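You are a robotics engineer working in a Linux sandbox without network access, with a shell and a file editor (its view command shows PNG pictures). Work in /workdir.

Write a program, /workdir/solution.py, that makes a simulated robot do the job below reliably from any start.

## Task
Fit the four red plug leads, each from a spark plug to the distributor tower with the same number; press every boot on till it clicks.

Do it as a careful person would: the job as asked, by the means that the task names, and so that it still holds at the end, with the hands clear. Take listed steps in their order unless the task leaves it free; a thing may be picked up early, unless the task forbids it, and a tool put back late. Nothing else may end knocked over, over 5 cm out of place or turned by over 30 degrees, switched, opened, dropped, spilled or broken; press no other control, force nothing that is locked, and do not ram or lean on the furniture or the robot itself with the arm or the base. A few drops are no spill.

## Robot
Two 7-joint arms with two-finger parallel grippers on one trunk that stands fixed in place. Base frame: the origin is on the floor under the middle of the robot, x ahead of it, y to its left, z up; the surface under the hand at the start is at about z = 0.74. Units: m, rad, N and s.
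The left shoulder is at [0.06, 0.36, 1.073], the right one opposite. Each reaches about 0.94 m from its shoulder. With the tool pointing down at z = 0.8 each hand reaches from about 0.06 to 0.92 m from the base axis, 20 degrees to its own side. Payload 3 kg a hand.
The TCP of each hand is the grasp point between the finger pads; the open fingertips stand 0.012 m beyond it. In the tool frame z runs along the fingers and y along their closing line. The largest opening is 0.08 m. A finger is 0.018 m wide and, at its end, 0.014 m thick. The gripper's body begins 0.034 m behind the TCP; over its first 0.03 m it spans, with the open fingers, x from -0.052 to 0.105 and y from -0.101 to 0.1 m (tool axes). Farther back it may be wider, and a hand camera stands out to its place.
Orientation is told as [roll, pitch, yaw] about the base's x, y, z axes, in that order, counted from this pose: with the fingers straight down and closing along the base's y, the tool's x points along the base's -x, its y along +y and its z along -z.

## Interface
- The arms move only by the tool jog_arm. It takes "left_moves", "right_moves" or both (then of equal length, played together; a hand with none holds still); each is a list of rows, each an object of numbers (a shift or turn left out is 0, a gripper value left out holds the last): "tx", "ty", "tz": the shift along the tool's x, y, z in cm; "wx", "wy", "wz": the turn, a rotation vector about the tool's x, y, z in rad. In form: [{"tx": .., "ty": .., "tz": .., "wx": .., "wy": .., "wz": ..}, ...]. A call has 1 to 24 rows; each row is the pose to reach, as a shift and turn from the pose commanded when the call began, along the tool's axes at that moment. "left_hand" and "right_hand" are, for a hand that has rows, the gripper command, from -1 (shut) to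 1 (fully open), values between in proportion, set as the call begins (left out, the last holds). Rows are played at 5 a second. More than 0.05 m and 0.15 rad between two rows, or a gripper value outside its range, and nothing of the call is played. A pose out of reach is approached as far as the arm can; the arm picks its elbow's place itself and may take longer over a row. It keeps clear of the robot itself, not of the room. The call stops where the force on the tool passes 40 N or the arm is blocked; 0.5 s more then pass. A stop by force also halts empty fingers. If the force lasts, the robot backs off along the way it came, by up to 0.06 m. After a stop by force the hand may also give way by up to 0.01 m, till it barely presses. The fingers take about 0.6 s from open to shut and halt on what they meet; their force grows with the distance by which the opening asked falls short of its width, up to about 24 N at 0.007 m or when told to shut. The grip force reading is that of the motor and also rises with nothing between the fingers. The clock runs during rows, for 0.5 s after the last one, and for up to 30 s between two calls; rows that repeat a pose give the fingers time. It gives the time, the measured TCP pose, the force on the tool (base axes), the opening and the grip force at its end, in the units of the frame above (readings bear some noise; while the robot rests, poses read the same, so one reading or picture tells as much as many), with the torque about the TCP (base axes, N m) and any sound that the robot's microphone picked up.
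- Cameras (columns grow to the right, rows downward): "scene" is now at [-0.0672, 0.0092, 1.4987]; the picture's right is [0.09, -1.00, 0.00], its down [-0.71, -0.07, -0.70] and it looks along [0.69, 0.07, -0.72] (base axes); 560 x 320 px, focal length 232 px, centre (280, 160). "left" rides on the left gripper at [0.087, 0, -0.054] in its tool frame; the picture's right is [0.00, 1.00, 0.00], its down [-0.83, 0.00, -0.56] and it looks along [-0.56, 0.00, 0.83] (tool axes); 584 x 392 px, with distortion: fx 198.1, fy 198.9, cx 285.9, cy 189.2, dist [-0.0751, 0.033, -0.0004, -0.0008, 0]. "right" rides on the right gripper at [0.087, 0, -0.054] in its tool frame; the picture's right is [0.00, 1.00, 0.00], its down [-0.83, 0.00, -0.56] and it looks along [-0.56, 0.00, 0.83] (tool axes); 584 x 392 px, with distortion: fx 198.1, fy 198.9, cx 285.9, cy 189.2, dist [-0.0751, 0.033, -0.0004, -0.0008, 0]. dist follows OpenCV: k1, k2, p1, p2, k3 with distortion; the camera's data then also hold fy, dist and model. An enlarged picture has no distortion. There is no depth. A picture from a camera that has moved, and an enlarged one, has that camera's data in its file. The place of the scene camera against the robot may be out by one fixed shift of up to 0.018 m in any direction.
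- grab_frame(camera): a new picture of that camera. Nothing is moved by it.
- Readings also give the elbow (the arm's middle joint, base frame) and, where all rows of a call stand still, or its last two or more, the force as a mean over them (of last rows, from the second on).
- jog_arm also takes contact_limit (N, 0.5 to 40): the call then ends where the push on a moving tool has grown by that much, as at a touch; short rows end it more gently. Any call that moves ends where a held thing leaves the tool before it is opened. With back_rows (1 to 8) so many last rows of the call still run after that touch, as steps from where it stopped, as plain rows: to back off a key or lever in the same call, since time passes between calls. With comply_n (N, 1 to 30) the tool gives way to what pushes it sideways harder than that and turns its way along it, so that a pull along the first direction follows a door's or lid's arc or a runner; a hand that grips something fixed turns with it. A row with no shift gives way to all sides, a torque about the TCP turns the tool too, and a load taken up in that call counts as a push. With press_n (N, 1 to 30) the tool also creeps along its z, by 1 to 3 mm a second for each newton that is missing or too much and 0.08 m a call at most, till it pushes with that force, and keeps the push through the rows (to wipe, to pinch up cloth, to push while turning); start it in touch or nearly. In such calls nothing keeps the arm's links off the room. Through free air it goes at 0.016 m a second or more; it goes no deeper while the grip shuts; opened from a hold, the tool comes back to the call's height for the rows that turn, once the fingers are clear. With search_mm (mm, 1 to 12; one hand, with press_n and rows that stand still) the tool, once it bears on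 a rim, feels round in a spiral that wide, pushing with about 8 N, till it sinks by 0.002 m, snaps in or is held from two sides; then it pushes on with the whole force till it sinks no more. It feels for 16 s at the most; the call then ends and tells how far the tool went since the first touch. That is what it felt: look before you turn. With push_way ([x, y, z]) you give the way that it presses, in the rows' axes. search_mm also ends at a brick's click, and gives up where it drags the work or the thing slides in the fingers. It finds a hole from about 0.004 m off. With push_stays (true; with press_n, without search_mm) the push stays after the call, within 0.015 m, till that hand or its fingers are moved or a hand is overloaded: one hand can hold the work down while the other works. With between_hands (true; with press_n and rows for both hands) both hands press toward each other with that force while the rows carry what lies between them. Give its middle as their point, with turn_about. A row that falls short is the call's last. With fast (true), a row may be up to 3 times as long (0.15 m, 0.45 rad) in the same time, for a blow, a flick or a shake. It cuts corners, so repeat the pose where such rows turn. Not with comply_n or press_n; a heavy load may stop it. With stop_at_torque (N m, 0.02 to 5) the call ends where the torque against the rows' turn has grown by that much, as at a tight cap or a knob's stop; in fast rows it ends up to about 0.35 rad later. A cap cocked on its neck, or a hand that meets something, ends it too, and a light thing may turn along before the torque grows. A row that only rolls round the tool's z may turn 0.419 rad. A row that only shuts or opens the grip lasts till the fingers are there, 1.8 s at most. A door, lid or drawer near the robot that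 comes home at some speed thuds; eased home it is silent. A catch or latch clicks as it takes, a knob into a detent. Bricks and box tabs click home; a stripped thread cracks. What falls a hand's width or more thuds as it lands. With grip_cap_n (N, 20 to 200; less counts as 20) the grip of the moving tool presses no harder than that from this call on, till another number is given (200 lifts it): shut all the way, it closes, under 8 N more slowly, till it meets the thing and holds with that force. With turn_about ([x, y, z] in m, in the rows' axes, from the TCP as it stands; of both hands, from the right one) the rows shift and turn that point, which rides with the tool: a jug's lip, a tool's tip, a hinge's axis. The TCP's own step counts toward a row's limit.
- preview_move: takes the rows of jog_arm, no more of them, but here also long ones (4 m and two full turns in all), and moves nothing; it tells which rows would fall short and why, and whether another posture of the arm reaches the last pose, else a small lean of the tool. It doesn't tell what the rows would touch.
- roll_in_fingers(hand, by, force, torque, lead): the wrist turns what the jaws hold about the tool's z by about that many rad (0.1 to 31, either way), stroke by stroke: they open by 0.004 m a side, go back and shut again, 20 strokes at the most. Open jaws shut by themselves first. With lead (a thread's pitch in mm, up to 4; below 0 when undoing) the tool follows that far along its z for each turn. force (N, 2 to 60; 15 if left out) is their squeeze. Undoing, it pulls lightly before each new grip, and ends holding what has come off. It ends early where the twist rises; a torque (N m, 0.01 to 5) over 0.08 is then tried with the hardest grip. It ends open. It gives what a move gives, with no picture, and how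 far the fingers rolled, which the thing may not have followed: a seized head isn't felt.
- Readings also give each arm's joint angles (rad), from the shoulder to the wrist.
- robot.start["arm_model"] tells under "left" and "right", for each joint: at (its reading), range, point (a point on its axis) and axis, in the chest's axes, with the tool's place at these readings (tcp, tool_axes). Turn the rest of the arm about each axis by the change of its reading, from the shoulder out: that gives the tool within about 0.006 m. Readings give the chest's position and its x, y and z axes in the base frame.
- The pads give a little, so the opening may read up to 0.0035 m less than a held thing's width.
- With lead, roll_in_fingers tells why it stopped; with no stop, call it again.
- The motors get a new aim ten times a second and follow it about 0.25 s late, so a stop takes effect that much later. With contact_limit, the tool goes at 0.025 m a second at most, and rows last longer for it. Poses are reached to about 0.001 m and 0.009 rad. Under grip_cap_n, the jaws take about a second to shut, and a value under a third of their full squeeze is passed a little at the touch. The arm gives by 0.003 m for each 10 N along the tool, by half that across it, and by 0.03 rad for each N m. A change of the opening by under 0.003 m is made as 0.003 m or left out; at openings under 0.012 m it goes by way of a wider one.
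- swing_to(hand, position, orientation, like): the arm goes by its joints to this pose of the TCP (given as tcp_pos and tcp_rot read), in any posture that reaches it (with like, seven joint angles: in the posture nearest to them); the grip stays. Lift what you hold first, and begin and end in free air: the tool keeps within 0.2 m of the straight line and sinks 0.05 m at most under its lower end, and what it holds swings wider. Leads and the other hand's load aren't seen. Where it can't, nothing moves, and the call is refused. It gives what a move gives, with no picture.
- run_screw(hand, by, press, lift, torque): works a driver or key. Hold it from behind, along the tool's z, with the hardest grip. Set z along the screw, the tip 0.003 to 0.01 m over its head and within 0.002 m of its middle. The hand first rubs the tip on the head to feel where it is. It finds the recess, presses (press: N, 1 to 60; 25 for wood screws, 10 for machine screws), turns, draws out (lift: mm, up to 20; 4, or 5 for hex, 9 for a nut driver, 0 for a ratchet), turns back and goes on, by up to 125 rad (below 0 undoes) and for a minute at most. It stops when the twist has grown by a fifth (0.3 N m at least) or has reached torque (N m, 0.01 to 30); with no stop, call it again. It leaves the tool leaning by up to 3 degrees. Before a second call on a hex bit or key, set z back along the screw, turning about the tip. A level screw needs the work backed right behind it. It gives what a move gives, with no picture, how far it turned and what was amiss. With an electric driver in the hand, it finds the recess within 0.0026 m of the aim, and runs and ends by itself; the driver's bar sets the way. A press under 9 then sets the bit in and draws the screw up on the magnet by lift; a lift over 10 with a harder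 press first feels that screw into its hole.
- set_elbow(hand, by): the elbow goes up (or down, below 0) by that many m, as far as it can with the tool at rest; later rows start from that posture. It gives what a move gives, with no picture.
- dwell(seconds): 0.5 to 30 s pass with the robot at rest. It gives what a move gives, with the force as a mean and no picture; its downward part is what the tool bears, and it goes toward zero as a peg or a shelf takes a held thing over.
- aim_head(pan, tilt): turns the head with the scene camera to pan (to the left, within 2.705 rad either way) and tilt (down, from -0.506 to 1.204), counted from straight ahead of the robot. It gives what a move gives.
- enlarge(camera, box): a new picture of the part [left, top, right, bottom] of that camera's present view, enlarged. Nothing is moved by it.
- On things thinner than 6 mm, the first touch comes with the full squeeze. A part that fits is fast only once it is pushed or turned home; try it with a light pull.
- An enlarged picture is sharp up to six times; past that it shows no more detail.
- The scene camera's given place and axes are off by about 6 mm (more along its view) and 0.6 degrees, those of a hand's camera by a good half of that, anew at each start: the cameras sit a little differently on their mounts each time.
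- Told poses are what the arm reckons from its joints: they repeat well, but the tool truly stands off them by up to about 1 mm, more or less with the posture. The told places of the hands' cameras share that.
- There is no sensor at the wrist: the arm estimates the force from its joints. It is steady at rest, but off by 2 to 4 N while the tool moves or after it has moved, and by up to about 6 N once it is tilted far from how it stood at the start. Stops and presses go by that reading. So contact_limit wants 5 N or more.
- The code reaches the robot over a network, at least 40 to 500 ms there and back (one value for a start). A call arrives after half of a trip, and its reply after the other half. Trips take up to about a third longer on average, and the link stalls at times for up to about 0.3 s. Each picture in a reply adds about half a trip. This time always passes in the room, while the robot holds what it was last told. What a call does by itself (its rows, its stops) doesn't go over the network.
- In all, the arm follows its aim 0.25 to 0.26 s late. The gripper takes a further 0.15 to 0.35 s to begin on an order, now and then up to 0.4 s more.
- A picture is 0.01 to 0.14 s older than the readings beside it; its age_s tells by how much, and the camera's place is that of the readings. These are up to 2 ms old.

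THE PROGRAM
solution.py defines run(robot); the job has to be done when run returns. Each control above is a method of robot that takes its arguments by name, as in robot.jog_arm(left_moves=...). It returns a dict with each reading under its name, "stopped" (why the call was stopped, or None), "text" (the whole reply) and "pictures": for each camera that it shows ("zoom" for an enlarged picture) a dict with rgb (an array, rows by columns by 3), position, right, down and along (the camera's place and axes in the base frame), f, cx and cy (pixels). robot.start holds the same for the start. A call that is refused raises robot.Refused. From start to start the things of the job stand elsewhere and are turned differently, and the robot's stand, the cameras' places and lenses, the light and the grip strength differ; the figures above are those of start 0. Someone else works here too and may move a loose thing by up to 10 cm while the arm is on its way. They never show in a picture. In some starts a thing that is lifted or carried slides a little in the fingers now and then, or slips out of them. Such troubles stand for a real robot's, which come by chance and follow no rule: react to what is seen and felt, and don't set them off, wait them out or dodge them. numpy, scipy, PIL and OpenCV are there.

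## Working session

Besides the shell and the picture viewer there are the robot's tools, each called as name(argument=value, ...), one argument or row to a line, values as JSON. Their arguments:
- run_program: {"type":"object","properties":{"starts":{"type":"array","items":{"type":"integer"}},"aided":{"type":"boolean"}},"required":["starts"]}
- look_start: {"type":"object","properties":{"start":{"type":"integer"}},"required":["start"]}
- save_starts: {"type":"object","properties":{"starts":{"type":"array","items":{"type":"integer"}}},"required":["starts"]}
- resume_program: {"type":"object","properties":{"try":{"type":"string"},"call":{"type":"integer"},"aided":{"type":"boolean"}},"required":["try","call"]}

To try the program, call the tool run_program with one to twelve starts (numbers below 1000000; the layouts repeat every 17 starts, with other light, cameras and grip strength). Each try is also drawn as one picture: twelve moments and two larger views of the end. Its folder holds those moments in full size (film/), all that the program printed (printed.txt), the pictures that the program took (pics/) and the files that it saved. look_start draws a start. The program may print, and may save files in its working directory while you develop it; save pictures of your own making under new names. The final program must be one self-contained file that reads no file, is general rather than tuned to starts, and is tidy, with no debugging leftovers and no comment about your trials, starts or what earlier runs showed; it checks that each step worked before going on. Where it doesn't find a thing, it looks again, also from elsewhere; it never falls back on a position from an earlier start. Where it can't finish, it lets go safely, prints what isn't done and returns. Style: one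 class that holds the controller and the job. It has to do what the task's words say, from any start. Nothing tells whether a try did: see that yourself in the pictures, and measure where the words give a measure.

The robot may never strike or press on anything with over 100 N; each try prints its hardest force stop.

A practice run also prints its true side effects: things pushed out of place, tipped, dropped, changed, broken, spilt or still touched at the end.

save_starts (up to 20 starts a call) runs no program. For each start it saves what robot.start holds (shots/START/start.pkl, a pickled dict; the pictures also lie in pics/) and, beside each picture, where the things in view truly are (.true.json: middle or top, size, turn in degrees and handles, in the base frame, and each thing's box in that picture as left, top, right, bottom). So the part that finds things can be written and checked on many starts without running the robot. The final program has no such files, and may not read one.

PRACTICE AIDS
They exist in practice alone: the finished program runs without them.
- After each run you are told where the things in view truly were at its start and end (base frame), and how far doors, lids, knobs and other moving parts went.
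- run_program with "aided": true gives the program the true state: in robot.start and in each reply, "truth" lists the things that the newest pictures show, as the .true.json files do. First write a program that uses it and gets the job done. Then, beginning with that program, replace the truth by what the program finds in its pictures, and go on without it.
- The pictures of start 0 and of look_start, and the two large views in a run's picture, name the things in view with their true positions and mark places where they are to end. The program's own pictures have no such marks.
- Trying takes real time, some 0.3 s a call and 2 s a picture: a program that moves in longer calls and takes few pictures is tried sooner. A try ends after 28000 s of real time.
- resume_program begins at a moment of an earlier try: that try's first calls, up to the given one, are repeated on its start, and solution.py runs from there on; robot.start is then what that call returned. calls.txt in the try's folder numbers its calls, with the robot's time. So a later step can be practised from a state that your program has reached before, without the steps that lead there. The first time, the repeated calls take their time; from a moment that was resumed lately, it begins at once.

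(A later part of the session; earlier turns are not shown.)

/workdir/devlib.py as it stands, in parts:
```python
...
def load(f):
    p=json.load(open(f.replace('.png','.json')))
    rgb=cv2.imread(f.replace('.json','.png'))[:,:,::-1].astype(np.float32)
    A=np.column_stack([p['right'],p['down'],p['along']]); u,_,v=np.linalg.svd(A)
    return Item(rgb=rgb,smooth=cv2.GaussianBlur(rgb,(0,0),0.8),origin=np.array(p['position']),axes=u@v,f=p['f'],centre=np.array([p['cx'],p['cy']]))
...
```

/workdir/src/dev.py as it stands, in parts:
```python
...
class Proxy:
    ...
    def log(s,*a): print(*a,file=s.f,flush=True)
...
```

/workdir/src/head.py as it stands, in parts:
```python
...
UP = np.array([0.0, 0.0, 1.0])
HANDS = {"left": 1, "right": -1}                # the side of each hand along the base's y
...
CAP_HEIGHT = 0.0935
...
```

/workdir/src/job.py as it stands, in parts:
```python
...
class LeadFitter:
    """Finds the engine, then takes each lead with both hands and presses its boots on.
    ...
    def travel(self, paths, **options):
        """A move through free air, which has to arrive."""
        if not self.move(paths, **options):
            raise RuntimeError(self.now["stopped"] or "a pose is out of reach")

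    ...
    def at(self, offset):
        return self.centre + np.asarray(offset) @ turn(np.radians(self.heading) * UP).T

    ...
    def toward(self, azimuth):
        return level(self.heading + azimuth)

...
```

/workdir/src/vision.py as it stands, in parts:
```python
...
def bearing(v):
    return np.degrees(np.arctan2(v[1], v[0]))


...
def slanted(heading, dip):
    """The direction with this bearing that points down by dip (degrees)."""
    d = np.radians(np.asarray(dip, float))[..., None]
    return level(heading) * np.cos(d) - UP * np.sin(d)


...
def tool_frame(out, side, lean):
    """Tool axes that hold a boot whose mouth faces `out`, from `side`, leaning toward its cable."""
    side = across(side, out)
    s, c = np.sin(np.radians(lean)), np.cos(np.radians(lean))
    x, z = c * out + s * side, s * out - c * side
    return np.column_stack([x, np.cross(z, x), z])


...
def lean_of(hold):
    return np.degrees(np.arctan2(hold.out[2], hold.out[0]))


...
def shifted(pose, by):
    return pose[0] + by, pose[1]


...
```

View /workdir/start0/pics/000_scene.png

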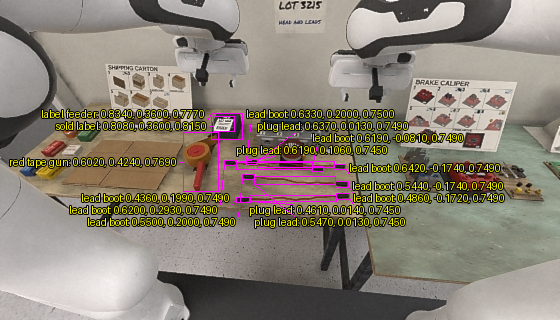

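View /workdir/runs/011_start5/film.png

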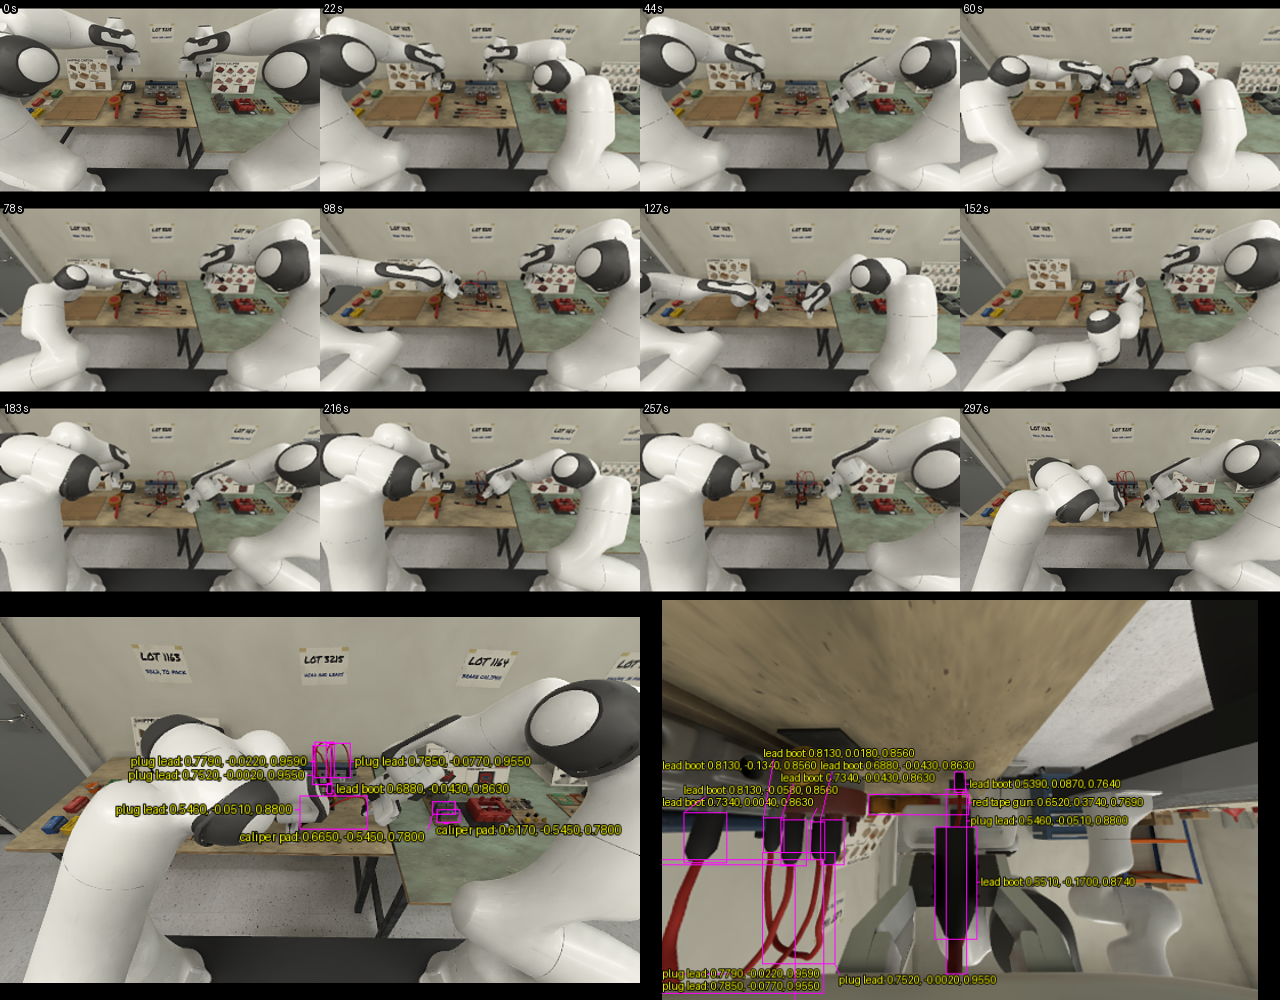

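```bash
cd /workdir && grep -v -e enlarge runs/011_start5/log.txt | cut -c1-210 | sed -n 14,90p
```

```text
== advance (2, 4) at call 12
13 R 25.4 9 [0.6501, -0.3395, 0.9842] [-0.003, -0.084, 1.396] F [0.1, 0.6, -0.1] w 0.0801 q [-0.2, 0.2, 0.3, 2.0, 0.0, 0.9, -1.4]  
  ## survey [] -> [[{mouth=[0.6966 0.2229 0.7495] out=[ 0.2553  0.9661 -0.0376] share=1.0000} {mouth=[ 0.6505 -0.1948  0.7494] out=[ 0.0855 -0.9903 -0.1091] share=1.0000} {mouth=[ 0.5318 -0.2168  0.7495] out=[-
  ## choose_grasp [] -> {boot={mouth=[ 0.5318 -0.2168  0.7495] out=[-0.0342 -0.9988  0.0339] share=1.0000} hand=right lean=45 opening=0.0270 fixed=0.0654 worth=0.0034}  cpu 0.3
15 R 29.5 11 [0.5328, -0.191, 0.8061] [0.005, 0.824, 1.543] F [1.0, -0.6, 0.6] w 0.06 q [0.3, 0.6, 0.3, 2.0, -0.8, 1.3, -0.4]  
17 R 31.3 2 [0.5304, -0.1913, 0.78] [-0.009, 0.803, 1.552] F [1.3, -0.4, 0.9] w 0.027 q [0.3, 0.6, 0.2, 2.0, -0.9, 1.2, -0.4]  
18 R 33.4 7 [0.5295, -0.1902, 0.7548] [0.005, 0.803, 1.571] F [1.7, 0.4, 1.5] w 0.027 q [0.3, 0.7, 0.2, 2.0, -0.9, 1.2, -0.4]  
19 R 34.8 2 [0.5295, -0.1902, 0.7548] [0.007, 0.803, 1.571] F [1.8, 0.4, 1.4] w 0.0184 q [0.3, 0.7, 0.2, 2.0, -0.9, 1.2, -0.4]  
  ## take_boot [] -> None  cpu 1.3
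== advance (2, 4) at call 19
20 R 38.6 16 [0.5516, -0.1571, 0.9995] [-0.002, -0.785, 1.571] F [-0.9, 0.7, -1.0] w 0.0184 q [-0.4, 0.0, 0.6, 2.3, 1.0, 0.9, -2.1]  
  ## survey [] -> [[{mouth=[0.6965 0.2228 0.7495] out=[ 0.2545  0.9664 -0.0355] share=1.0000} {mouth=[ 0.6504 -0.1948  0.7494] out=[ 0.0857 -0.9903 -0.1094] share=1.0000} {mouth=[0.6125 0.1876 0.7495] out=[ 0.0
  ## choose_landing [left] -> [0.5512 0.0602 0.74  ]  cpu 0.1
22 R 44.0 19 [0.5503, -0.2378, 0.8741] [0.003, -0.787, 1.566] F [-2.8, 0.3, -1.7] w 0.0184 q [-0.4, 0.3, 0.5, 2.3, 1.0, 0.8, -2.4]  
  ## find_slanted [] -> {mouth=[0.5635 0.0341 0.7457] out=[ 0.0202  0.5968 -0.8022] share=1.0000}  cpu 0.7
24 L 48.0 9 [0.5635, 0.0252, 0.8304] [0.005, -0.086, -1.574] F [-2.1, -1.1, 0.8] w 0.06 q [0.1, 0.6, 0.5, 2.0, -0.4, 0.6, -0.8]  
  ## find_slanted [] -> {mouth=[0.5619 0.0341 0.7473] out=[ 0.0003  0.6058 -0.7956] share=0.9899}  cpu 0.8
26 L 49.8 1 [0.5612, 0.0309, 0.8204] [0.0, -0.136, -1.574] F [-0.3, 0.4, 0.7] w 0.06 q [0.0, 0.6, 0.5, 2.1, -0.3, 0.5, -0.8]  
27 L 51.5 2 [0.5618, 0.0272, 0.7952] [-0.002, -0.136, -1.564] F [1.7, -0.1, -0.9] w 0.042 q [0.1, 0.7, 0.5, 2.0, -0.4, 0.5, -0.8]  
28 L 53.6 7 [0.5618, 0.025, 0.7712] [-0.004, -0.134, -1.573] F [-0.7, -0.8, 1.2] w 0.042 q [0.1, 0.7, 0.5, 2.0, -0.4, 0.4, -0.8]  
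29 L 55.0 2 [0.5622, 0.0248, 0.7716] [-0.003, -0.136, -1.574] F [0.1, -1.4, 1.5] w 0.0182 q [0.1, 0.7, 0.5, 2.0, -0.4, 0.4, -0.8]  
  ## take_far_boot [right] -> None  cpu 2.4
== advance (2, 4) at call 29
  ## choose_azimuth [right 2] -> -110  cpu 0.1
  ## choose_azimuth [left 4] -> 100  cpu 0.1
30 L 59.0 16 [0.7218, 0.0697, 0.9257] [0.007, -0.784, -1.4] F [2.1, 0.6, 0.2] w 0.0182 q [-0.5, 0.9, 1.0, 1.8, -0.0, 0.4, -1.3]  
30 R 59.0 16 [0.7896, -0.1202, 0.9189] [-0.007, -0.789, 1.232] F [-1.4, 0.2, -0.2] w 0.0184 q [-0.1, 0.8, 0.4, 1.6, 0.8, 0.6, -1.7]  
31 R 60.4 4 [0.8117, -0.0652, 0.8918] [0.003, -0.785, 1.215] F [-1.5, -1.1, -1.3] w 0.0184 q [0.1, 0.9, 0.4, 1.4, 0.7, 0.6, -1.6]  
  ## measure_hold [right] -> True {mouth=[0.013  0.0005 0.0209] out=[0.7138 0.0091 0.7003] share=1.0000} lean 44.5 cpu 0.4
33 R 62.0 2 [0.8114, -0.0629, 0.8808] [-0.002, -0.798, 1.22] F [-1.1, -0.9, -0.7] w 0.0184 q [0.0, 0.9, 0.4, 1.4, 0.7, 0.5, -1.6]  
34 R 63.4 4 [0.8119, -0.0638, 0.8692] [0.009, -0.794, 1.215] F [-1.4, 0.0, 1.2] w 0.0184 q [0.0, 1.0, 0.4, 1.4, 0.7, 0.5, -1.6]  
35 R 65.2 6 [0.8116, -0.0626, 0.8578] [0.002, -0.794, 1.221] F [-4.7, 1.5, 12.4] w 0.0184 q [0.0, 1.0, 0.4, 1.3, 0.7, 0.5, -1.6]  ['heard: snap']
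36 R 66.2 1 [0.8116, -0.0626, 0.8578] [0.001, -0.792, 1.222] F [-1.3, 2.3, 5.3] w 0.0184 q [0.0, 1.0, 0.4, 1.3, 0.7, 0.5, -1.6]  
  ## push_home [right] -> True  cpu 0.0
  ## press_on [right 2 -110] -> True  cpu 0.4
37 R 68.0 2 [0.8115, -0.0626, 0.8577] [0.0, -0.794, 1.222] F [-1.2, 0.5, 0.4] w 0.0303 q [0.0, 1.0, 0.4, 1.3, 0.7, 0.5, -1.6]  
38 R 69.1 2 [0.8019, -0.0897, 0.8832] [0.002, -0.794, 1.222] F [0.0, 0.4, -1.6] w 0.0303 q [-0.0, 0.9, 0.4, 1.5, 0.8, 0.5, -1.6]  
39 R 70.1 2 [0.7782, -0.1558, 0.9043] [-0.002, -0.796, 1.224] F [-1.4, 0.7, -0.6] w 0.0303 q [-0.2, 0.7, 0.4, 1.6, 0.8, 0.6, -1.8]  
40 R 72.3 8 [0.6517, -0.3404, 0.9852] [0.002, -0.087, 1.396] F [-0.5, -0.4, -0.2] w 0.0303 q [-0.1, 0.2, 0.1, 2.0, 0.1, 0.9, -1.4]  
41 L 73.7 4 [0.7337, 0.0109, 0.9008] [0.002, -0.784, -1.396] F [0.3, -0.7, 0.2] w 0.0182 q [-0.3, 1.0, 0.9, 1.6, -0.0, 0.4, -1.2]  
  ## measure_hold [left] -> True {mouth=[ 0.0105 -0.0007  0.0245] out=[0.7195 0.0022 0.6945] share=1.0000} lean 44.0 cpu 0.3
43 L 75.2 2 [0.7323, 0.0126, 0.8881] [-0.004, -0.803, -1.394] F [1.4, -0.2, 0.9] w 0.0182 q [-0.4, 1.1, 0.9, 1.7, -0.0, 0.4, -1.2]  
44 L 76.7 4 [0.733, 0.0131, 0.876] [-0.002, -0.803, -1.394] F [-0.1, 1.0, 0.7] w 0.0182 q [-0.4, 1.1, 0.9, 1.6, -0.1, 0.4, -1.3]  
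45 L 78.5 6 [0.7328, 0.0124, 0.8657] [0.002, -0.808, -1.398] F [-1.5, -1.1, 12.7] w 0.0182 q [-0.3, 1.1, 0.9, 1.6, -0.1, 0.4, -1.3]  ['heard: snap']
46 L 79.3 1 [0.7328, 0.0124, 0.8656] [0.0, -0.806, -1.396] F [1.2, -1.8, 4.5] w 0.0182 q [-0.3, 1.1, 0.9, 1.6, -0.1, 0.4, -1.3]  
  ## push_home [left] -> True  cpu 0.0
  ## press_on [left 4 100] -> True  cpu 0.4
47 L 81.2 2 [0.7328, 0.0124, 0.8655] [0.0, -0.806, -1.396] F [0.5, 1.1, 1.8] w 0.0303 q [-0.3, 1.1, 0.9, 1.6, -0.1, 0.4, -1.3]  
48 L 82.4 3 [0.7283, 0.0421, 0.8926] [0.0, -0.806, -1.396] F [1.7, 0.3, -0.3] w 0.0303 q [-0.4, 1.0, 1.0, 1.7, -0.0, 0.4, -1.3]  
49 L 83.5 2 [0.7161, 0.1108, 0.9122] [0.0, -0.806, -1.396] F [0.5, -0.8, -0.9] w 0.0303 q [-0.6, 1.0, 1.0, 1.9, -0.0, 0.4, -1.3]  
50 L 85.8 8 [0.652, 0.301, 0.9845] [-0.002, -0.091, -1.396] F [-0.5, -0.6, 2.1] w 0.0303 q [-0.8, 0.4, 0.9, 2.0, -0.2, 0.9, -1.1]  
  ## fit_lead [2 4] -> None  cpu 0.9
== advance (3, 5) at call 50
  ## survey [] -> [[{mouth=[0.6966 0.2228 0.7495] out=[ 0.2514  0.9674 -0.0313] share=1.0000} {mouth=[ 0.6504 -0.1953  0.7495] out=[ 0.0415 -0.9971 -0.0632] share=1.0000} {mouth=[0.6125 0.1879 0.7495] out=[-0.0
  ## choose_grasp [] -> {boot={mouth=[0.5754 0.1991 0.7495] out=[ 0.0486  0.9965 -0.068 ] share=1.0000} hand=left lean=45 opening=0.0270 fixed=0.0589 worth=0.0003}  cpu 0.2
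52 L 89.3 10 [0.5742, 0.1759, 0.8073] [0.002, 0.726, -1.623] F [-0.6, -1.2, -1.5] w 0.0602 q [-0.0, 0.7, 0.6, 1.9, -1.1, 1.3, -0.4]  
54 L 90.5 2 [0.5741, 0.1736, 0.7807] [-0.002, 0.787, -1.566] F [-0.6, -1.1, 0.2] w 0.0272 q [0.0, 0.8, 0.6, 1.8, -1.1, 1.4, -0.4]  
55 L 92.6 7 [0.5737, 0.1744, 0.7564] [-0.002, 0.789, -1.567] F [-1.6, -0.5, 2.5] w 0.027 q [0.1, 0.9, 0.6, 1.8, -1.1, 1.4, -0.3]  
56 L 93.8 2 [0.5736, 0.1745, 0.7564] [-0.002, 0.789, -1.567] F [-1.5, -0.7, 1.5] w 0.0184 q [0.0, 0.9, 0.6, 1.8, -1.1, 1.4, -0.3]  
  ## take_boot [] -> None  cpu 0.8
== advance (3, 5) at call 56
57 L 97.8 17 [0.5508, 0.1181, 0.9986] [0.005, -0.79, -1.573] F [0.0, 0.5, 0.4] w 0.0184 q [-1.2, 0.9, 1.5, 2.4, -0.2, 0.5, -1.2]  
  ## survey [] -> [[{mouth=[0.6966 0.2228 0.7495] out=[ 0.2455  0.969  -0.0287] share=1.0000} {mouth=[ 0.6504 -0.1954  0.7495] out=[ 0.0489 -0.996  -0.0752] share=1.0000} {mouth=[0.6134 0.1882 0.7495] out=[-0.0
  ## choose_landing [right] -> [ 0.5511 -0.0998  0.74  ]  cpu 0.1
59 L 103.0 19 [0.5507, 0.1975, 0.8754] [0.0, -0.787, -1.569] F [-1.7, -1.3, 1.2] w 0.0184 q [-1.2, 1.0, 1.2, 2.4, -0.4, 0.4, -1.4]  
  ## find_slanted [] -> {mouth=[ 0.5904 -0.0723  0.7457] out=[ 0.0866 -0.5917 -0.8015] share=1.0000}  cpu 0.5
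61 R 106.2 9 [0.5898, -0.062, 0.8287] [0.005, -0.087, 1.565] F [0.8, -0.9, 0.3] w 0.0604 q [0.3, 0.5, 0.2, 2.0, -0.1, 0.6, -1.0]  
  ## find_slanted [] -> {mouth=[ 0.5886 -0.0723  0.7474] out=[ 0.0764 -0.5957 -0.7996] share=0.9747}  cpu 0.5
63 R 107.8 2 [0.5879, -0.0697, 0.8215] [0.0, -0.138, 1.705] F [-0.5, 0.8, -0.1] w 0.0604 q [0.2, 0.6, 0.3, 2.1, -0.1, 0.5, -1.2]  
64 R 109.3 2 [0.586, -0.0667, 0.7948] [-0.026, -0.146, 1.7] F [0.0, 0.0, 0.4] w 0.0423 q [0.2, 0.6, 0.3, 2.1, -0.1, 0.4, -1.2] stopped in row 2 (right hand): the force on the tool passed its limit at 40 N (the 
  !! take_far_boot RuntimeError('stopped in row 2 (right hand): the force on the tool passed its limit at 40 N (the readings are from after the stop); the commanded pose is now the measured one')
== advance (3, 5) at call 64
65 R 112.3 12 [0.6519, -0.3402, 0.9837] [0.005, -0.093, 1.402] F [0.2, -0.2, 0.6] w 0.0423 q [-0.2, 0.2, 0.2, 2.0, 0.1, 0.9, -1.4]  ['stops so far: 1, the hardest at 40 N']
66 L 114.3 7 [0.5511, 0.1179, 0.9986] [0.0, -0.785, -1.569] F [1.2, 0.7, 0.5] w 0.0184 q [-1.2, 0.9, 1.5, 2.4, -0.2, 0.5, -1.2]  ['stops so far: 1, the hardest at 40 N']
  ## survey [] -> [[{mouth=[0.6965 0.2227 0.7495] out=[ 0.2648  0.9631 -0.0481] share=1.0000} {mouth=[ 0.6504 -0.1953  0.7495] out=[ 0.0416 -0.997  -0.0656] share=1.0000} {mouth=[0.6133 0.1882 0.7495] out=[0.00
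  ## choose_landing [right] -> [ 0.5511 -0.0998  0.74  ]  cpu 0.1
68 L 119.5 19 [0.5517, 0.1967, 0.8743] [-0.002, -0.787, -1.569] F [0.2, -1.1, -0.7] w 0.0184 q [-1.2, 1.0, 1.2, 2.4, -0.4, 0.4, -1.4]  ['stops so far: 1, the hardest at 40 N']
```

```bash
cd /workdir && cat > build.py <<'EOF'
# usage: build.py final | build.py dev [stop_after] [state.pkl|-] [experiment.py]
import sys
s=open('src/head.py').read().rstrip('\n')+'\n\n\n'+open('src/vision.py').read().rstrip('\n')+'\n'+open('src/job.py').read()
if sys.argv[1]!='final':
    s+=f"\nSTOP_AFTER={int(sys.argv[2]) if len(sys.argv)>2 else 0}\nRESUME={open(sys.argv[3],'rb').read() if len(sys.argv)>3 and sys.argv[3]!='-' else None!r}\n"+open('src/dev.py').read()
    if len(sys.argv)>4: s+=open(sys.argv[4]).read()
open('solution.py','w').write(s); compile(s,'solution.py','exec')
EOF
mkdir -p exp; cat > exp/hang.py <<'EOF'

def boots_true(self):
    T=self.robot.r.grab_frame(camera='scene')['truth']
    return T
def work(self):
    holder,=self.holds; side=HANDS[holder]; hold=self.holds[holder]
    outward=self.toward(105*side); sideways=np.cross(UP,outward)
    spot=self.at([-0.12,-0.24*side,-CAP_HEIGHT])
    first=True
    def report(tag):
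        nonlocal first
        T=boots_true(self)
        if first: self.robot.log(T); first=False
        p=self.pose(holder)[0]
        things=T['things'] if isinstance(T,dict) and 'things' in T else T
        pickle.dump((T,p,spot,outward),open(f'T_{tag}.pkl','wb'))
    for dip in (0,20,45):
        out=slanted(bearing(outward),dip)
        def pose(away,height):
            axes=tool_frame(out,UP,lean_of(hold)); return spot+away*outward+height*UP,axes
        self.travel({holder:[shifted(self.pose(holder),0.06*UP),pose(0.3,0.32),pose(0.15,0.33)]},pace=0.03)
        for k in range(3): report(f'{dip:02d}_hang{k}')
        for k,(a,h) in enumerate(((0.15,0.28),(0.17,0.245),(0.26,0.2),(0.3,0.17),(0.34,0.15),(0.37,0.13))):
            self.travel({holder:[pose(a,h)]},pace=0.015); report(f'{dip:02d}_land{k}')
LeadFitter.work=work
EOF
python3 build.py dev 0 runs/011_start5/state056.pkl exp/hang.py; python3 - <<'EOF'
import json,glob
f=sorted(glob.glob('/workdir/shots/*/pics/*scene*.true.json')); print(len(f)); print(open(f[0]).read()[:1200])
EOF
```

```text
17
{"time_s": 0.0, "things": [{"name": "plug lead", "centre": [0.461, 0.014, 0.745], "corners": [[0.439, 0.177, 0.749], [0.483, -0.15, 0.749], [0.483, -0.15, 0.749], [0.439, 0.177, 0.749]], "top_z": 0.75, "box": [249, 195, 336, 201]}, {"name": "lead boot", "centre": [0.436, 0.199, 0.749], "size": [0.019, 0.019, 0.048], "yaw": 8.0, "tilt": 90, "foot_top_z": [0.74, 0.759], "box": [236, 197, 250, 202]}, {"name": "lead boot", "centre": [0.486, -0.172, 0.749], "size": [0.019, 0.019, 0.048], "yaw": -173.0, "tilt": 90, "foot_top_z": [0.74, 0.759], "box": [336, 193, 349, 199]}, {"name": "plug lead", "centre": [0.619, 0.106, 0.745], "corners": [[0.62, 0.271, 0.749], [0.619, -0.059, 0.749], [0.619, -0.059, 0.749], [0.62, 0.271, 0.749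]], "top_z": 0.75, "box": [236, 162, 312, 169]}, {"name": "lead boot", "centre": [0.62, 0.293, 0.749], "size": [0.019, 0.019, 0.048], "yaw": 2.0, "tilt": 90, "foot_top_z": [0.74, 0.759], "box": [224, 160, 236, 165]}, {"name": "lead boot", "centre": [0.619, -0.081, 0.749], "size": [0.019, 0.019, 0.048], "yaw": 179.0, "tilt": 90, "foot_top_z": [0.74, 0.759], "box": [312, 166, 323, 171]}, {"name": "plug lead", "centre": [0.547, 0.013, 0.745], "corners": [[0.549, 0.178,
```

resume_program(
  try="011_start5",
  call=56,
  aided=true,
)

```text
start 5: the program ran to its end; ended at 98 s after 1 calls; force stops 0; side effects: ht1 a is still touched; picture: runs/012_start5/film.png
truly, at the start (base frame, m): plug lead middle [0.533, -0.005, 0.745]; lead boot middle [0.534, 0.182, 0.749], turned 0.0 degrees; lead boot middle [0.531, -0.192, 0.749], turned 179.0 degrees; plug lead middle [0.574, -0.012, 0.745]; lead boot middle [0.574, 0.175, 0.749], turned 0.0 degrees; lead boot middle [0.574, -0.199, 0.749], turned 179.0 degrees; plug lead middle [0.611, -0.024, 0.745]; lead boot middle [0.611, 0.163, 0.749], turned 0.0 degrees; lead boot middle [0.611, -0.211, 0.749], turned 179.0 degrees; plug lead middle [0.662, 0.014, 0.745]; lead boot middle [0.69, 0.199, 0.749], turned -12.0 degrees; lead boot middle [0.65, -0.172, 0.749], turned 178.0 degrees; sold label middle [0.858, 0.31, 0.815], turned -90.0 degrees; red tape gun middle [0.652, 0.374, 0.769], turned 10.0 degrees; label feeder middle [0.884, 0.31, 0.777], turned -90.0 degrees; caliper pad middle [0.617, -0.545, 0.78], turned -90.0 degrees
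truly, at the end (base frame, m): plug lead middle [0.778, -0.021, 0.959]; lead boot middle [0.734, 0.004, 0.863], turned -87.0 degrees; lead boot middle [0.813, -0.058, 0.856], turned -109.0 degrees; plug lead middle [0.568, -0.131, 0.941]; lead boot middle [0.527, -0.02, 1.058], turned -167.0 degrees; lead boot middle [0.595, -0.176, 0.765], turned -67.0 degrees; plug lead middle [0.611, -0.024, 0.745]; lead boot middle [0.611, 0.163, 0.75], turned 0.0 degrees; lead boot middle [0.612, -0.211, 0.75], turned -180.0 degrees; plug lead middle [0.662, 0.014, 0.745]; lead boot middle [0.69, 0.199, 0.749], turned -12.0 degrees; lead boot middle [0.65, -0.172, 0.749], turned 178.0 degrees; caliper pad middle [0.665, -0.545, 0.78], turned -90.0 degrees; caliper pad middle [0.617, -0.545, 0.78], turned -90.0 degrees; pad shim middle [0.715, -0.545, 0.786], turned -90.0 degrees; pad shim middle [0.757, -0.545, 0.786], turned -90.0 degrees
truly, parts that move: shipping carton right wall turns from 90 (shut) to 0 (open) degrees: 2 at the start, 2 to 2 on the way, 2 at the end
Stopped: a pose is out of reach.
Not fitted: leads [1, 2, 4].
```

```bash
cd /workdir && cut -c1-400 runs/012_start5/log.txt; python3 - <<'EOF'
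import json,glob,numpy as np
for f in sorted(glob.glob('/workdir/shots/*/pics/*scene*.true.json'),key=lambda f:int(f.split('/')[3])):
    T=json.load(open(f))['things']
    g=[t for t in T if 'tape gun' in t['name']]
    b=np.array([t['centre'] for t in T if t['name']=='lead boot'])
    print(f.split('/')[3],[(t['centre'],t.get('size'),t.get('yaw')) for t in g],b.min(0)[:2],b.max(0)[:2])
EOF
```

```text
1 L 97.6 19 [0.5268, -0.0208, 1.064] [0.003, 0.786, -1.306] F [-0.2, 0.7, -1.0] w 0.0184 q [0.4, 0.8, 0.7, 1.1, -0.7, 2.2, -0.4]  ['left hand out of reach, approached as far as the arm can: row 16 (row 16: the arm would meet the other arm; short by 0.022 m and 0.0 rad)']
0 [([0.602, 0.424, 0.769], [0.307, 0.125, 0.058], 10.0)] [ 0.436 -0.174] [0.642 0.293]
1 [([0.652, 0.374, 0.769], [0.307, 0.125, 0.058], 10.0)] [ 0.482 -0.226] [0.726 0.241]
2 [] [ 0.485 -0.239] [0.711 0.21 ]
3 [([0.602, 0.324, 0.769], [0.307, 0.125, 0.058], 10.0)] [ 0.435 -0.261] [0.619 0.15 ]
4 [([0.652, 0.274, 0.769], [0.307, 0.125, 0.058], 10.0)] [ 0.507 -0.316] [0.705 0.136]
5 [([0.652, 0.374, 0.769], [0.307, 0.125, 0.058], 10.0)] [ 0.531 -0.211] [0.69  0.199]
6 [([0.602, 0.474, 0.769], [0.307, 0.125, 0.058], 10.0)] [ 0.434 -0.121] [0.67  0.338]
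7 [([0.602, 0.424, 0.769], [0.307, 0.125, 0.058], 10.0)] [ 0.44  -0.187] [0.661 0.265]
8 [([0.652, 0.374, 0.769], [0.307, 0.125, 0.058], 10.0)] [ 0.496 -0.246] [0.723 0.225]
9 [([0.602, 0.324, 0.769], [0.307, 0.125, 0.058], 10.0)] [ 0.433 -0.265] [0.681 0.204]
10 [([0.602, 0.424, 0.769], [0.307, 0.125, 0.058], 10.0)] [ 0.463 -0.18 ] [0.613 0.274]
11 [([0.652, 0.274, 0.769], [0.307, 0.125, 0.058], 10.0)] [ 0.488 -0.335] [0.728 0.111]
12 [([0.652, 0.374, 0.769], [0.307, 0.125, 0.058], 10.0)] [ 0.486 -0.246] [0.664 0.226]
13 [([0.652, 0.374, 0.769], [0.307, 0.125, 0.058], 10.0)] [ 0.497 -0.213] [0.713 0.197]
14 [([0.602, 0.324, 0.769], [0.307, 0.125, 0.058], 10.0)] [ 0.461 -0.242] [0.654 0.164]
15 [([0.602, 0.424, 0.769], [0.307, 0.125, 0.058], 10.0)] [ 0.433 -0.191] [0.662 0.31 ]
16 [([0.652, 0.374, 0.769], [0.307, 0.125, 0.058], 10.0)] [ 0.486 -0.246] [0.649 0.194]
```

```bash
cd /workdir && sed -i 's/for dip in (0,20,45)/for dip in (45,30,60)/' exp/hang.py && python3 build.py dev 0 runs/011_start5/state056.pkl exp/hang.py; cat > exp/hang_an.py <<'EOF'
import sys,glob,pickle,numpy as np
np.set_printoptions(precision=3,suppress=True)
for d in sorted(glob.glob('runs/'+sys.argv[1]+'*')):
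  print(d)
  for f in sorted(glob.glob(d+'/T_*.pkl')):
    T,p,spot,o=pickle.load(open(f,'rb')); T=T['things'] if isinstance(T,dict) else T
    s=np.cross([0,0,1],o); A=np.array([o,s,[0,0,1]])
    B=[(A@(np.array(t['centre'])-spot),t.get('tilt')) for t in T if t['name']=='lead boot' and t['centre'][2]>0.7525 and np.linalg.norm(np.array(t['centre'])-p)>0.05 and (A@(np.array(t['centre'])-spot))[2]<0.11]
    print(f.split('/')[-1],'tcp',A@(p-spot),B)
EOF
```

```text
(no output)
```

resume_program(
  try="011_start5",
  call=56,
  aided=true,
)

```text
start 5: the program ran to its end; ended at 136 s after 48 calls; force stops 0; side effects: ht1 a is still touched; picture: runs/013_start5/film.png
truly, at the start (base frame, m): plug lead middle [0.533, -0.005, 0.745]; lead boot middle [0.534, 0.182, 0.749], turned 0.0 degrees; lead boot middle [0.531, -0.192, 0.749], turned 179.0 degrees; plug lead middle [0.574, -0.012, 0.745]; lead boot middle [0.574, 0.175, 0.749], turned 0.0 degrees; lead boot middle [0.574, -0.199, 0.749], turned 179.0 degrees; plug lead middle [0.611, -0.024, 0.745]; lead boot middle [0.611, 0.163, 0.749], turned 0.0 degrees; lead boot middle [0.611, -0.211, 0.749], turned 179.0 degrees; plug lead middle [0.662, 0.014, 0.745]; lead boot middle [0.69, 0.199, 0.749], turned -12.0 degrees; lead boot middle [0.65, -0.172, 0.749], turned 178.0 degrees; sold label middle [0.858, 0.31, 0.815], turned -90.0 degrees; red tape gun middle [0.652, 0.374, 0.769], turned 10.0 degrees; label feeder middle [0.884, 0.31, 0.777], turned -90.0 degrees; caliper pad middle [0.617, -0.545, 0.78], turned -90.0 degrees
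truly, at the end (base frame, m): plug lead middle [0.778, -0.021, 0.959]; lead boot middle [0.734, 0.004, 0.863], turned -87.0 degrees; lead boot middle [0.813, -0.058, 0.856], turned -109.0 degrees; plug lead middle [0.537, -0.054, 0.863]; lead boot middle [0.496, 0.093, 0.866], turned -79.0 degrees; lead boot middle [0.576, -0.201, 0.762], turned -70.0 degrees; plug lead middle [0.611, -0.024, 0.745]; lead boot middle [0.612, 0.163, 0.75], turned -2.0 degrees; lead boot middle [0.61, -0.211, 0.75], turned -177.0 degrees; plug lead middle [0.662, 0.014, 0.745]; lead boot middle [0.69, 0.199, 0.749], turned -12.0 degrees; lead boot middle [0.65, -0.172, 0.749], turned 178.0 degrees; caliper pad middle [0.665, -0.545, 0.78], turned -90.0 degrees; caliper pad middle [0.617, -0.545, 0.78], turned -90.0 degrees; pad shim middle [0.715, -0.545, 0.786], turned -90.0 degrees; pad shim middle [0.757, -0.545, 0.786], turned -90.0 degrees
Not fitted: leads [1, 2, 4].
```

```bash
cd /workdir && python3 exp/hang_an.py 013; grep -v "^\[{" runs/013_start5/log.txt | cut -c1-260 | head -12
```

```text
runs/013_start5
T_30_hang0.pkl tcp [0.15  0.001 0.331] [(array([-0.051,  0.002,  0.078]), 11)]
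T_30_hang1.pkl tcp [0.15  0.001 0.331] [(array([-0.06 , -0.002,  0.083]), 13)]
T_30_hang2.pkl tcp [0.15  0.001 0.331] [(array([-0.041, -0.006,  0.073]), 9)]
T_30_land0.pkl tcp [0.149 0.    0.28 ] [(array([-0.044, -0.024,  0.025]), 10)]
T_30_land1.pkl tcp [ 0.17  -0.     0.245] [(array([-0.072, -0.054,  0.026]), 23)]
T_30_land2.pkl tcp [ 0.26 -0.    0.2 ] [(array([-0.041, -0.012,  0.024]), 45)]
T_30_land3.pkl tcp [0.3   0.    0.171] [(array([-0.021, -0.009,  0.02 ]), 56)]
T_30_land4.pkl tcp [ 0.34  -0.     0.149] [(array([ 0.007, -0.006,  0.02 ]), 61)]
T_30_land5.pkl tcp [0.37 0.   0.13] [(array([ 0.028, -0.004,  0.018]), 67)]
T_45_hang0.pkl tcp [ 0.151 -0.001  0.331] []
T_45_hang1.pkl tcp [ 0.151 -0.001  0.331] []
T_45_hang2.pkl tcp [ 0.151 -0.001  0.331] [(array([-0.037,  0.006,  0.094]), 8)]
T_45_land0.pkl tcp [0.15  0.001 0.281] [(array([-0.044, -0.006,  0.046]), 10)]
T_45_land1.pkl tcp [0.17  0.    0.244] [(array([-0.008, -0.003,  0.024]), 3)]
T_45_land2.pkl tcp [ 0.26  -0.     0.201] [(array([-0.005, -0.052,  0.025]), 32)]
T_45_land3.pkl tcp [0.3  0.   0.17] [(array([ 0.001, -0.031,  0.024]), 44)]
T_45_land4.pkl tcp [ 0.34  -0.     0.149] [(array([ 0.018, -0.022,  0.029]), 52)]
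T_45_land5.pkl tcp [0.37  0.001 0.13 ] [(array([ 0.033, -0.021,  0.036]), 64)]
T_60_hang0.pkl tcp [ 0.151 -0.     0.33 ] []
T_60_hang1.pkl tcp [ 0.151 -0.     0.33 ] []
T_60_hang2.pkl tcp [ 0.151 -0.     0.33 ] [(array([-0.018, -0.002,  0.107]), 4)]
T_60_land0.pkl tcp [0.149 0.    0.281] [(array([-0.036, -0.004,  0.062]), 8)]
T_60_land1.pkl tcp [ 0.171 -0.     0.244] [(array([-0.04 , -0.012,  0.041]), 14)]
T_60_land2.pkl tcp [0.26  0.001 0.2  ] [(array([ 0.012, -0.002,  0.026]), 26)]
T_60_land3.pkl tcp [ 0.3   -0.001  0.17 ] [(array([ 0.02 , -0.001,  0.025]), 37)]
T_60_land4.pkl tcp [0.34  0.001 0.15 ] [(array([ 0.043, -0.001,  0.024]), 45)]
T_60_land5.pkl tcp [ 0.371 -0.     0.13 ] [(array([ 0.06 , -0.002,  0.022]), 51)]
1 L 98.2 19 [0.5527, -0.1142, 1.0707] [0.005, 0.0, -1.306] F [-0.4, -1.0, -0.4] w 0.0184 q [0.1, 0.6, 0.9, 1.5, -0.5, 1.3, -0.3]  
2 L 100.3 4 [0.5517, -0.1149, 1.0206] [-0.006, -0.002, -1.307] F [-0.9, 0.5, 1.3] w 0.0184 q [0.1, 0.6, 0.9, 1.5, -0.5, 1.2, -0.2]  
3 L 101.7 3 [0.5468, -0.0953, 0.9839] [0.002, -0.004, -1.316] F [2.0, -2.0, 1.0] w 0.0184 q [0.0, 0.6, 0.9, 1.7, -0.6, 1.1, -0.2]  
4 L 103.9 7 [0.5241, -0.0089, 0.9411] [-0.004, -0.002, -1.307] F [0.0, 0.8, -1.1] w 0.0184 q [-0.2, 0.5, 1.0, 2.0, -0.5, 0.9, -0.3]  
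5 L 105.5 4 [0.5135, 0.03, 0.9103] [0.005, 0.003, -1.307] F [0.3, 0.6, -0.8] w 0.0184 q [-0.3, 0.5, 1.0, 2.1, -0.5, 0.8, -0.3]  
6 L 106.9 3 [0.5035, 0.0689, 0.8892] [-0.005, 0.005, -1.307] F [-0.3, -0.4, 0.0] w 0.0184 q [-0.4, 0.4, 1.0, 2.3, -0.5, 0.7, -0.4]  
7 L 108.3 3 [0.4948, 0.0977, 0.8701] [0.003, -0.002, -1.309] F [1.5, -1.8, -1.0] w 0.0184 q [-0.4, 0.4, 0.9, 2.3, -0.6, 0.6, -0.4]  
8 L 111.7 13 [0.5513, -0.1147, 1.0706] [0.0, 0.262, -1.314] F [-0.7, -0.4, -2.1] w 0.0184 q [0.3, 0.8, 0.9, 1.1, -0.7, 1.7, -0.3]  
9 L 113.6 4 [0.5524, -0.1157, 1.0201] [-0.002, 0.262, -1.314] F [-2.3, -1.2, 0.4] w 0.0184 q [0.3, 0.8, 0.9, 1.2, -0.7, 1.6, -0.2]  
10 L 115.0 3 [0.5475, -0.0958, 0.985] [-0.002, 0.262, -1.306] F [-1.9, -1.8, 0.1] w 0.0184 q [0.2, 0.8, 0.9, 1.4, -0.7, 1.5, -0.2]  
11 L 117.2 7 [0.5241, -0.0084, 0.9395] [0.009, 0.26, -1.304] F [-0.9, -0.9, -0.3] w 0.0182 q [-0.1, 0.6, 1.0, 1.8, -0.7, 1.3, -0.2]  
12 L 118.8 4 [0.5135, 0.0299, 0.9109] [-0.001, 0.257, -1.305] F [-1.4, -0.1, 0.2] w 0.0182 q [-0.2, 0.6, 1.0, 2.0, -0.7, 1.2, -0.2]  
```

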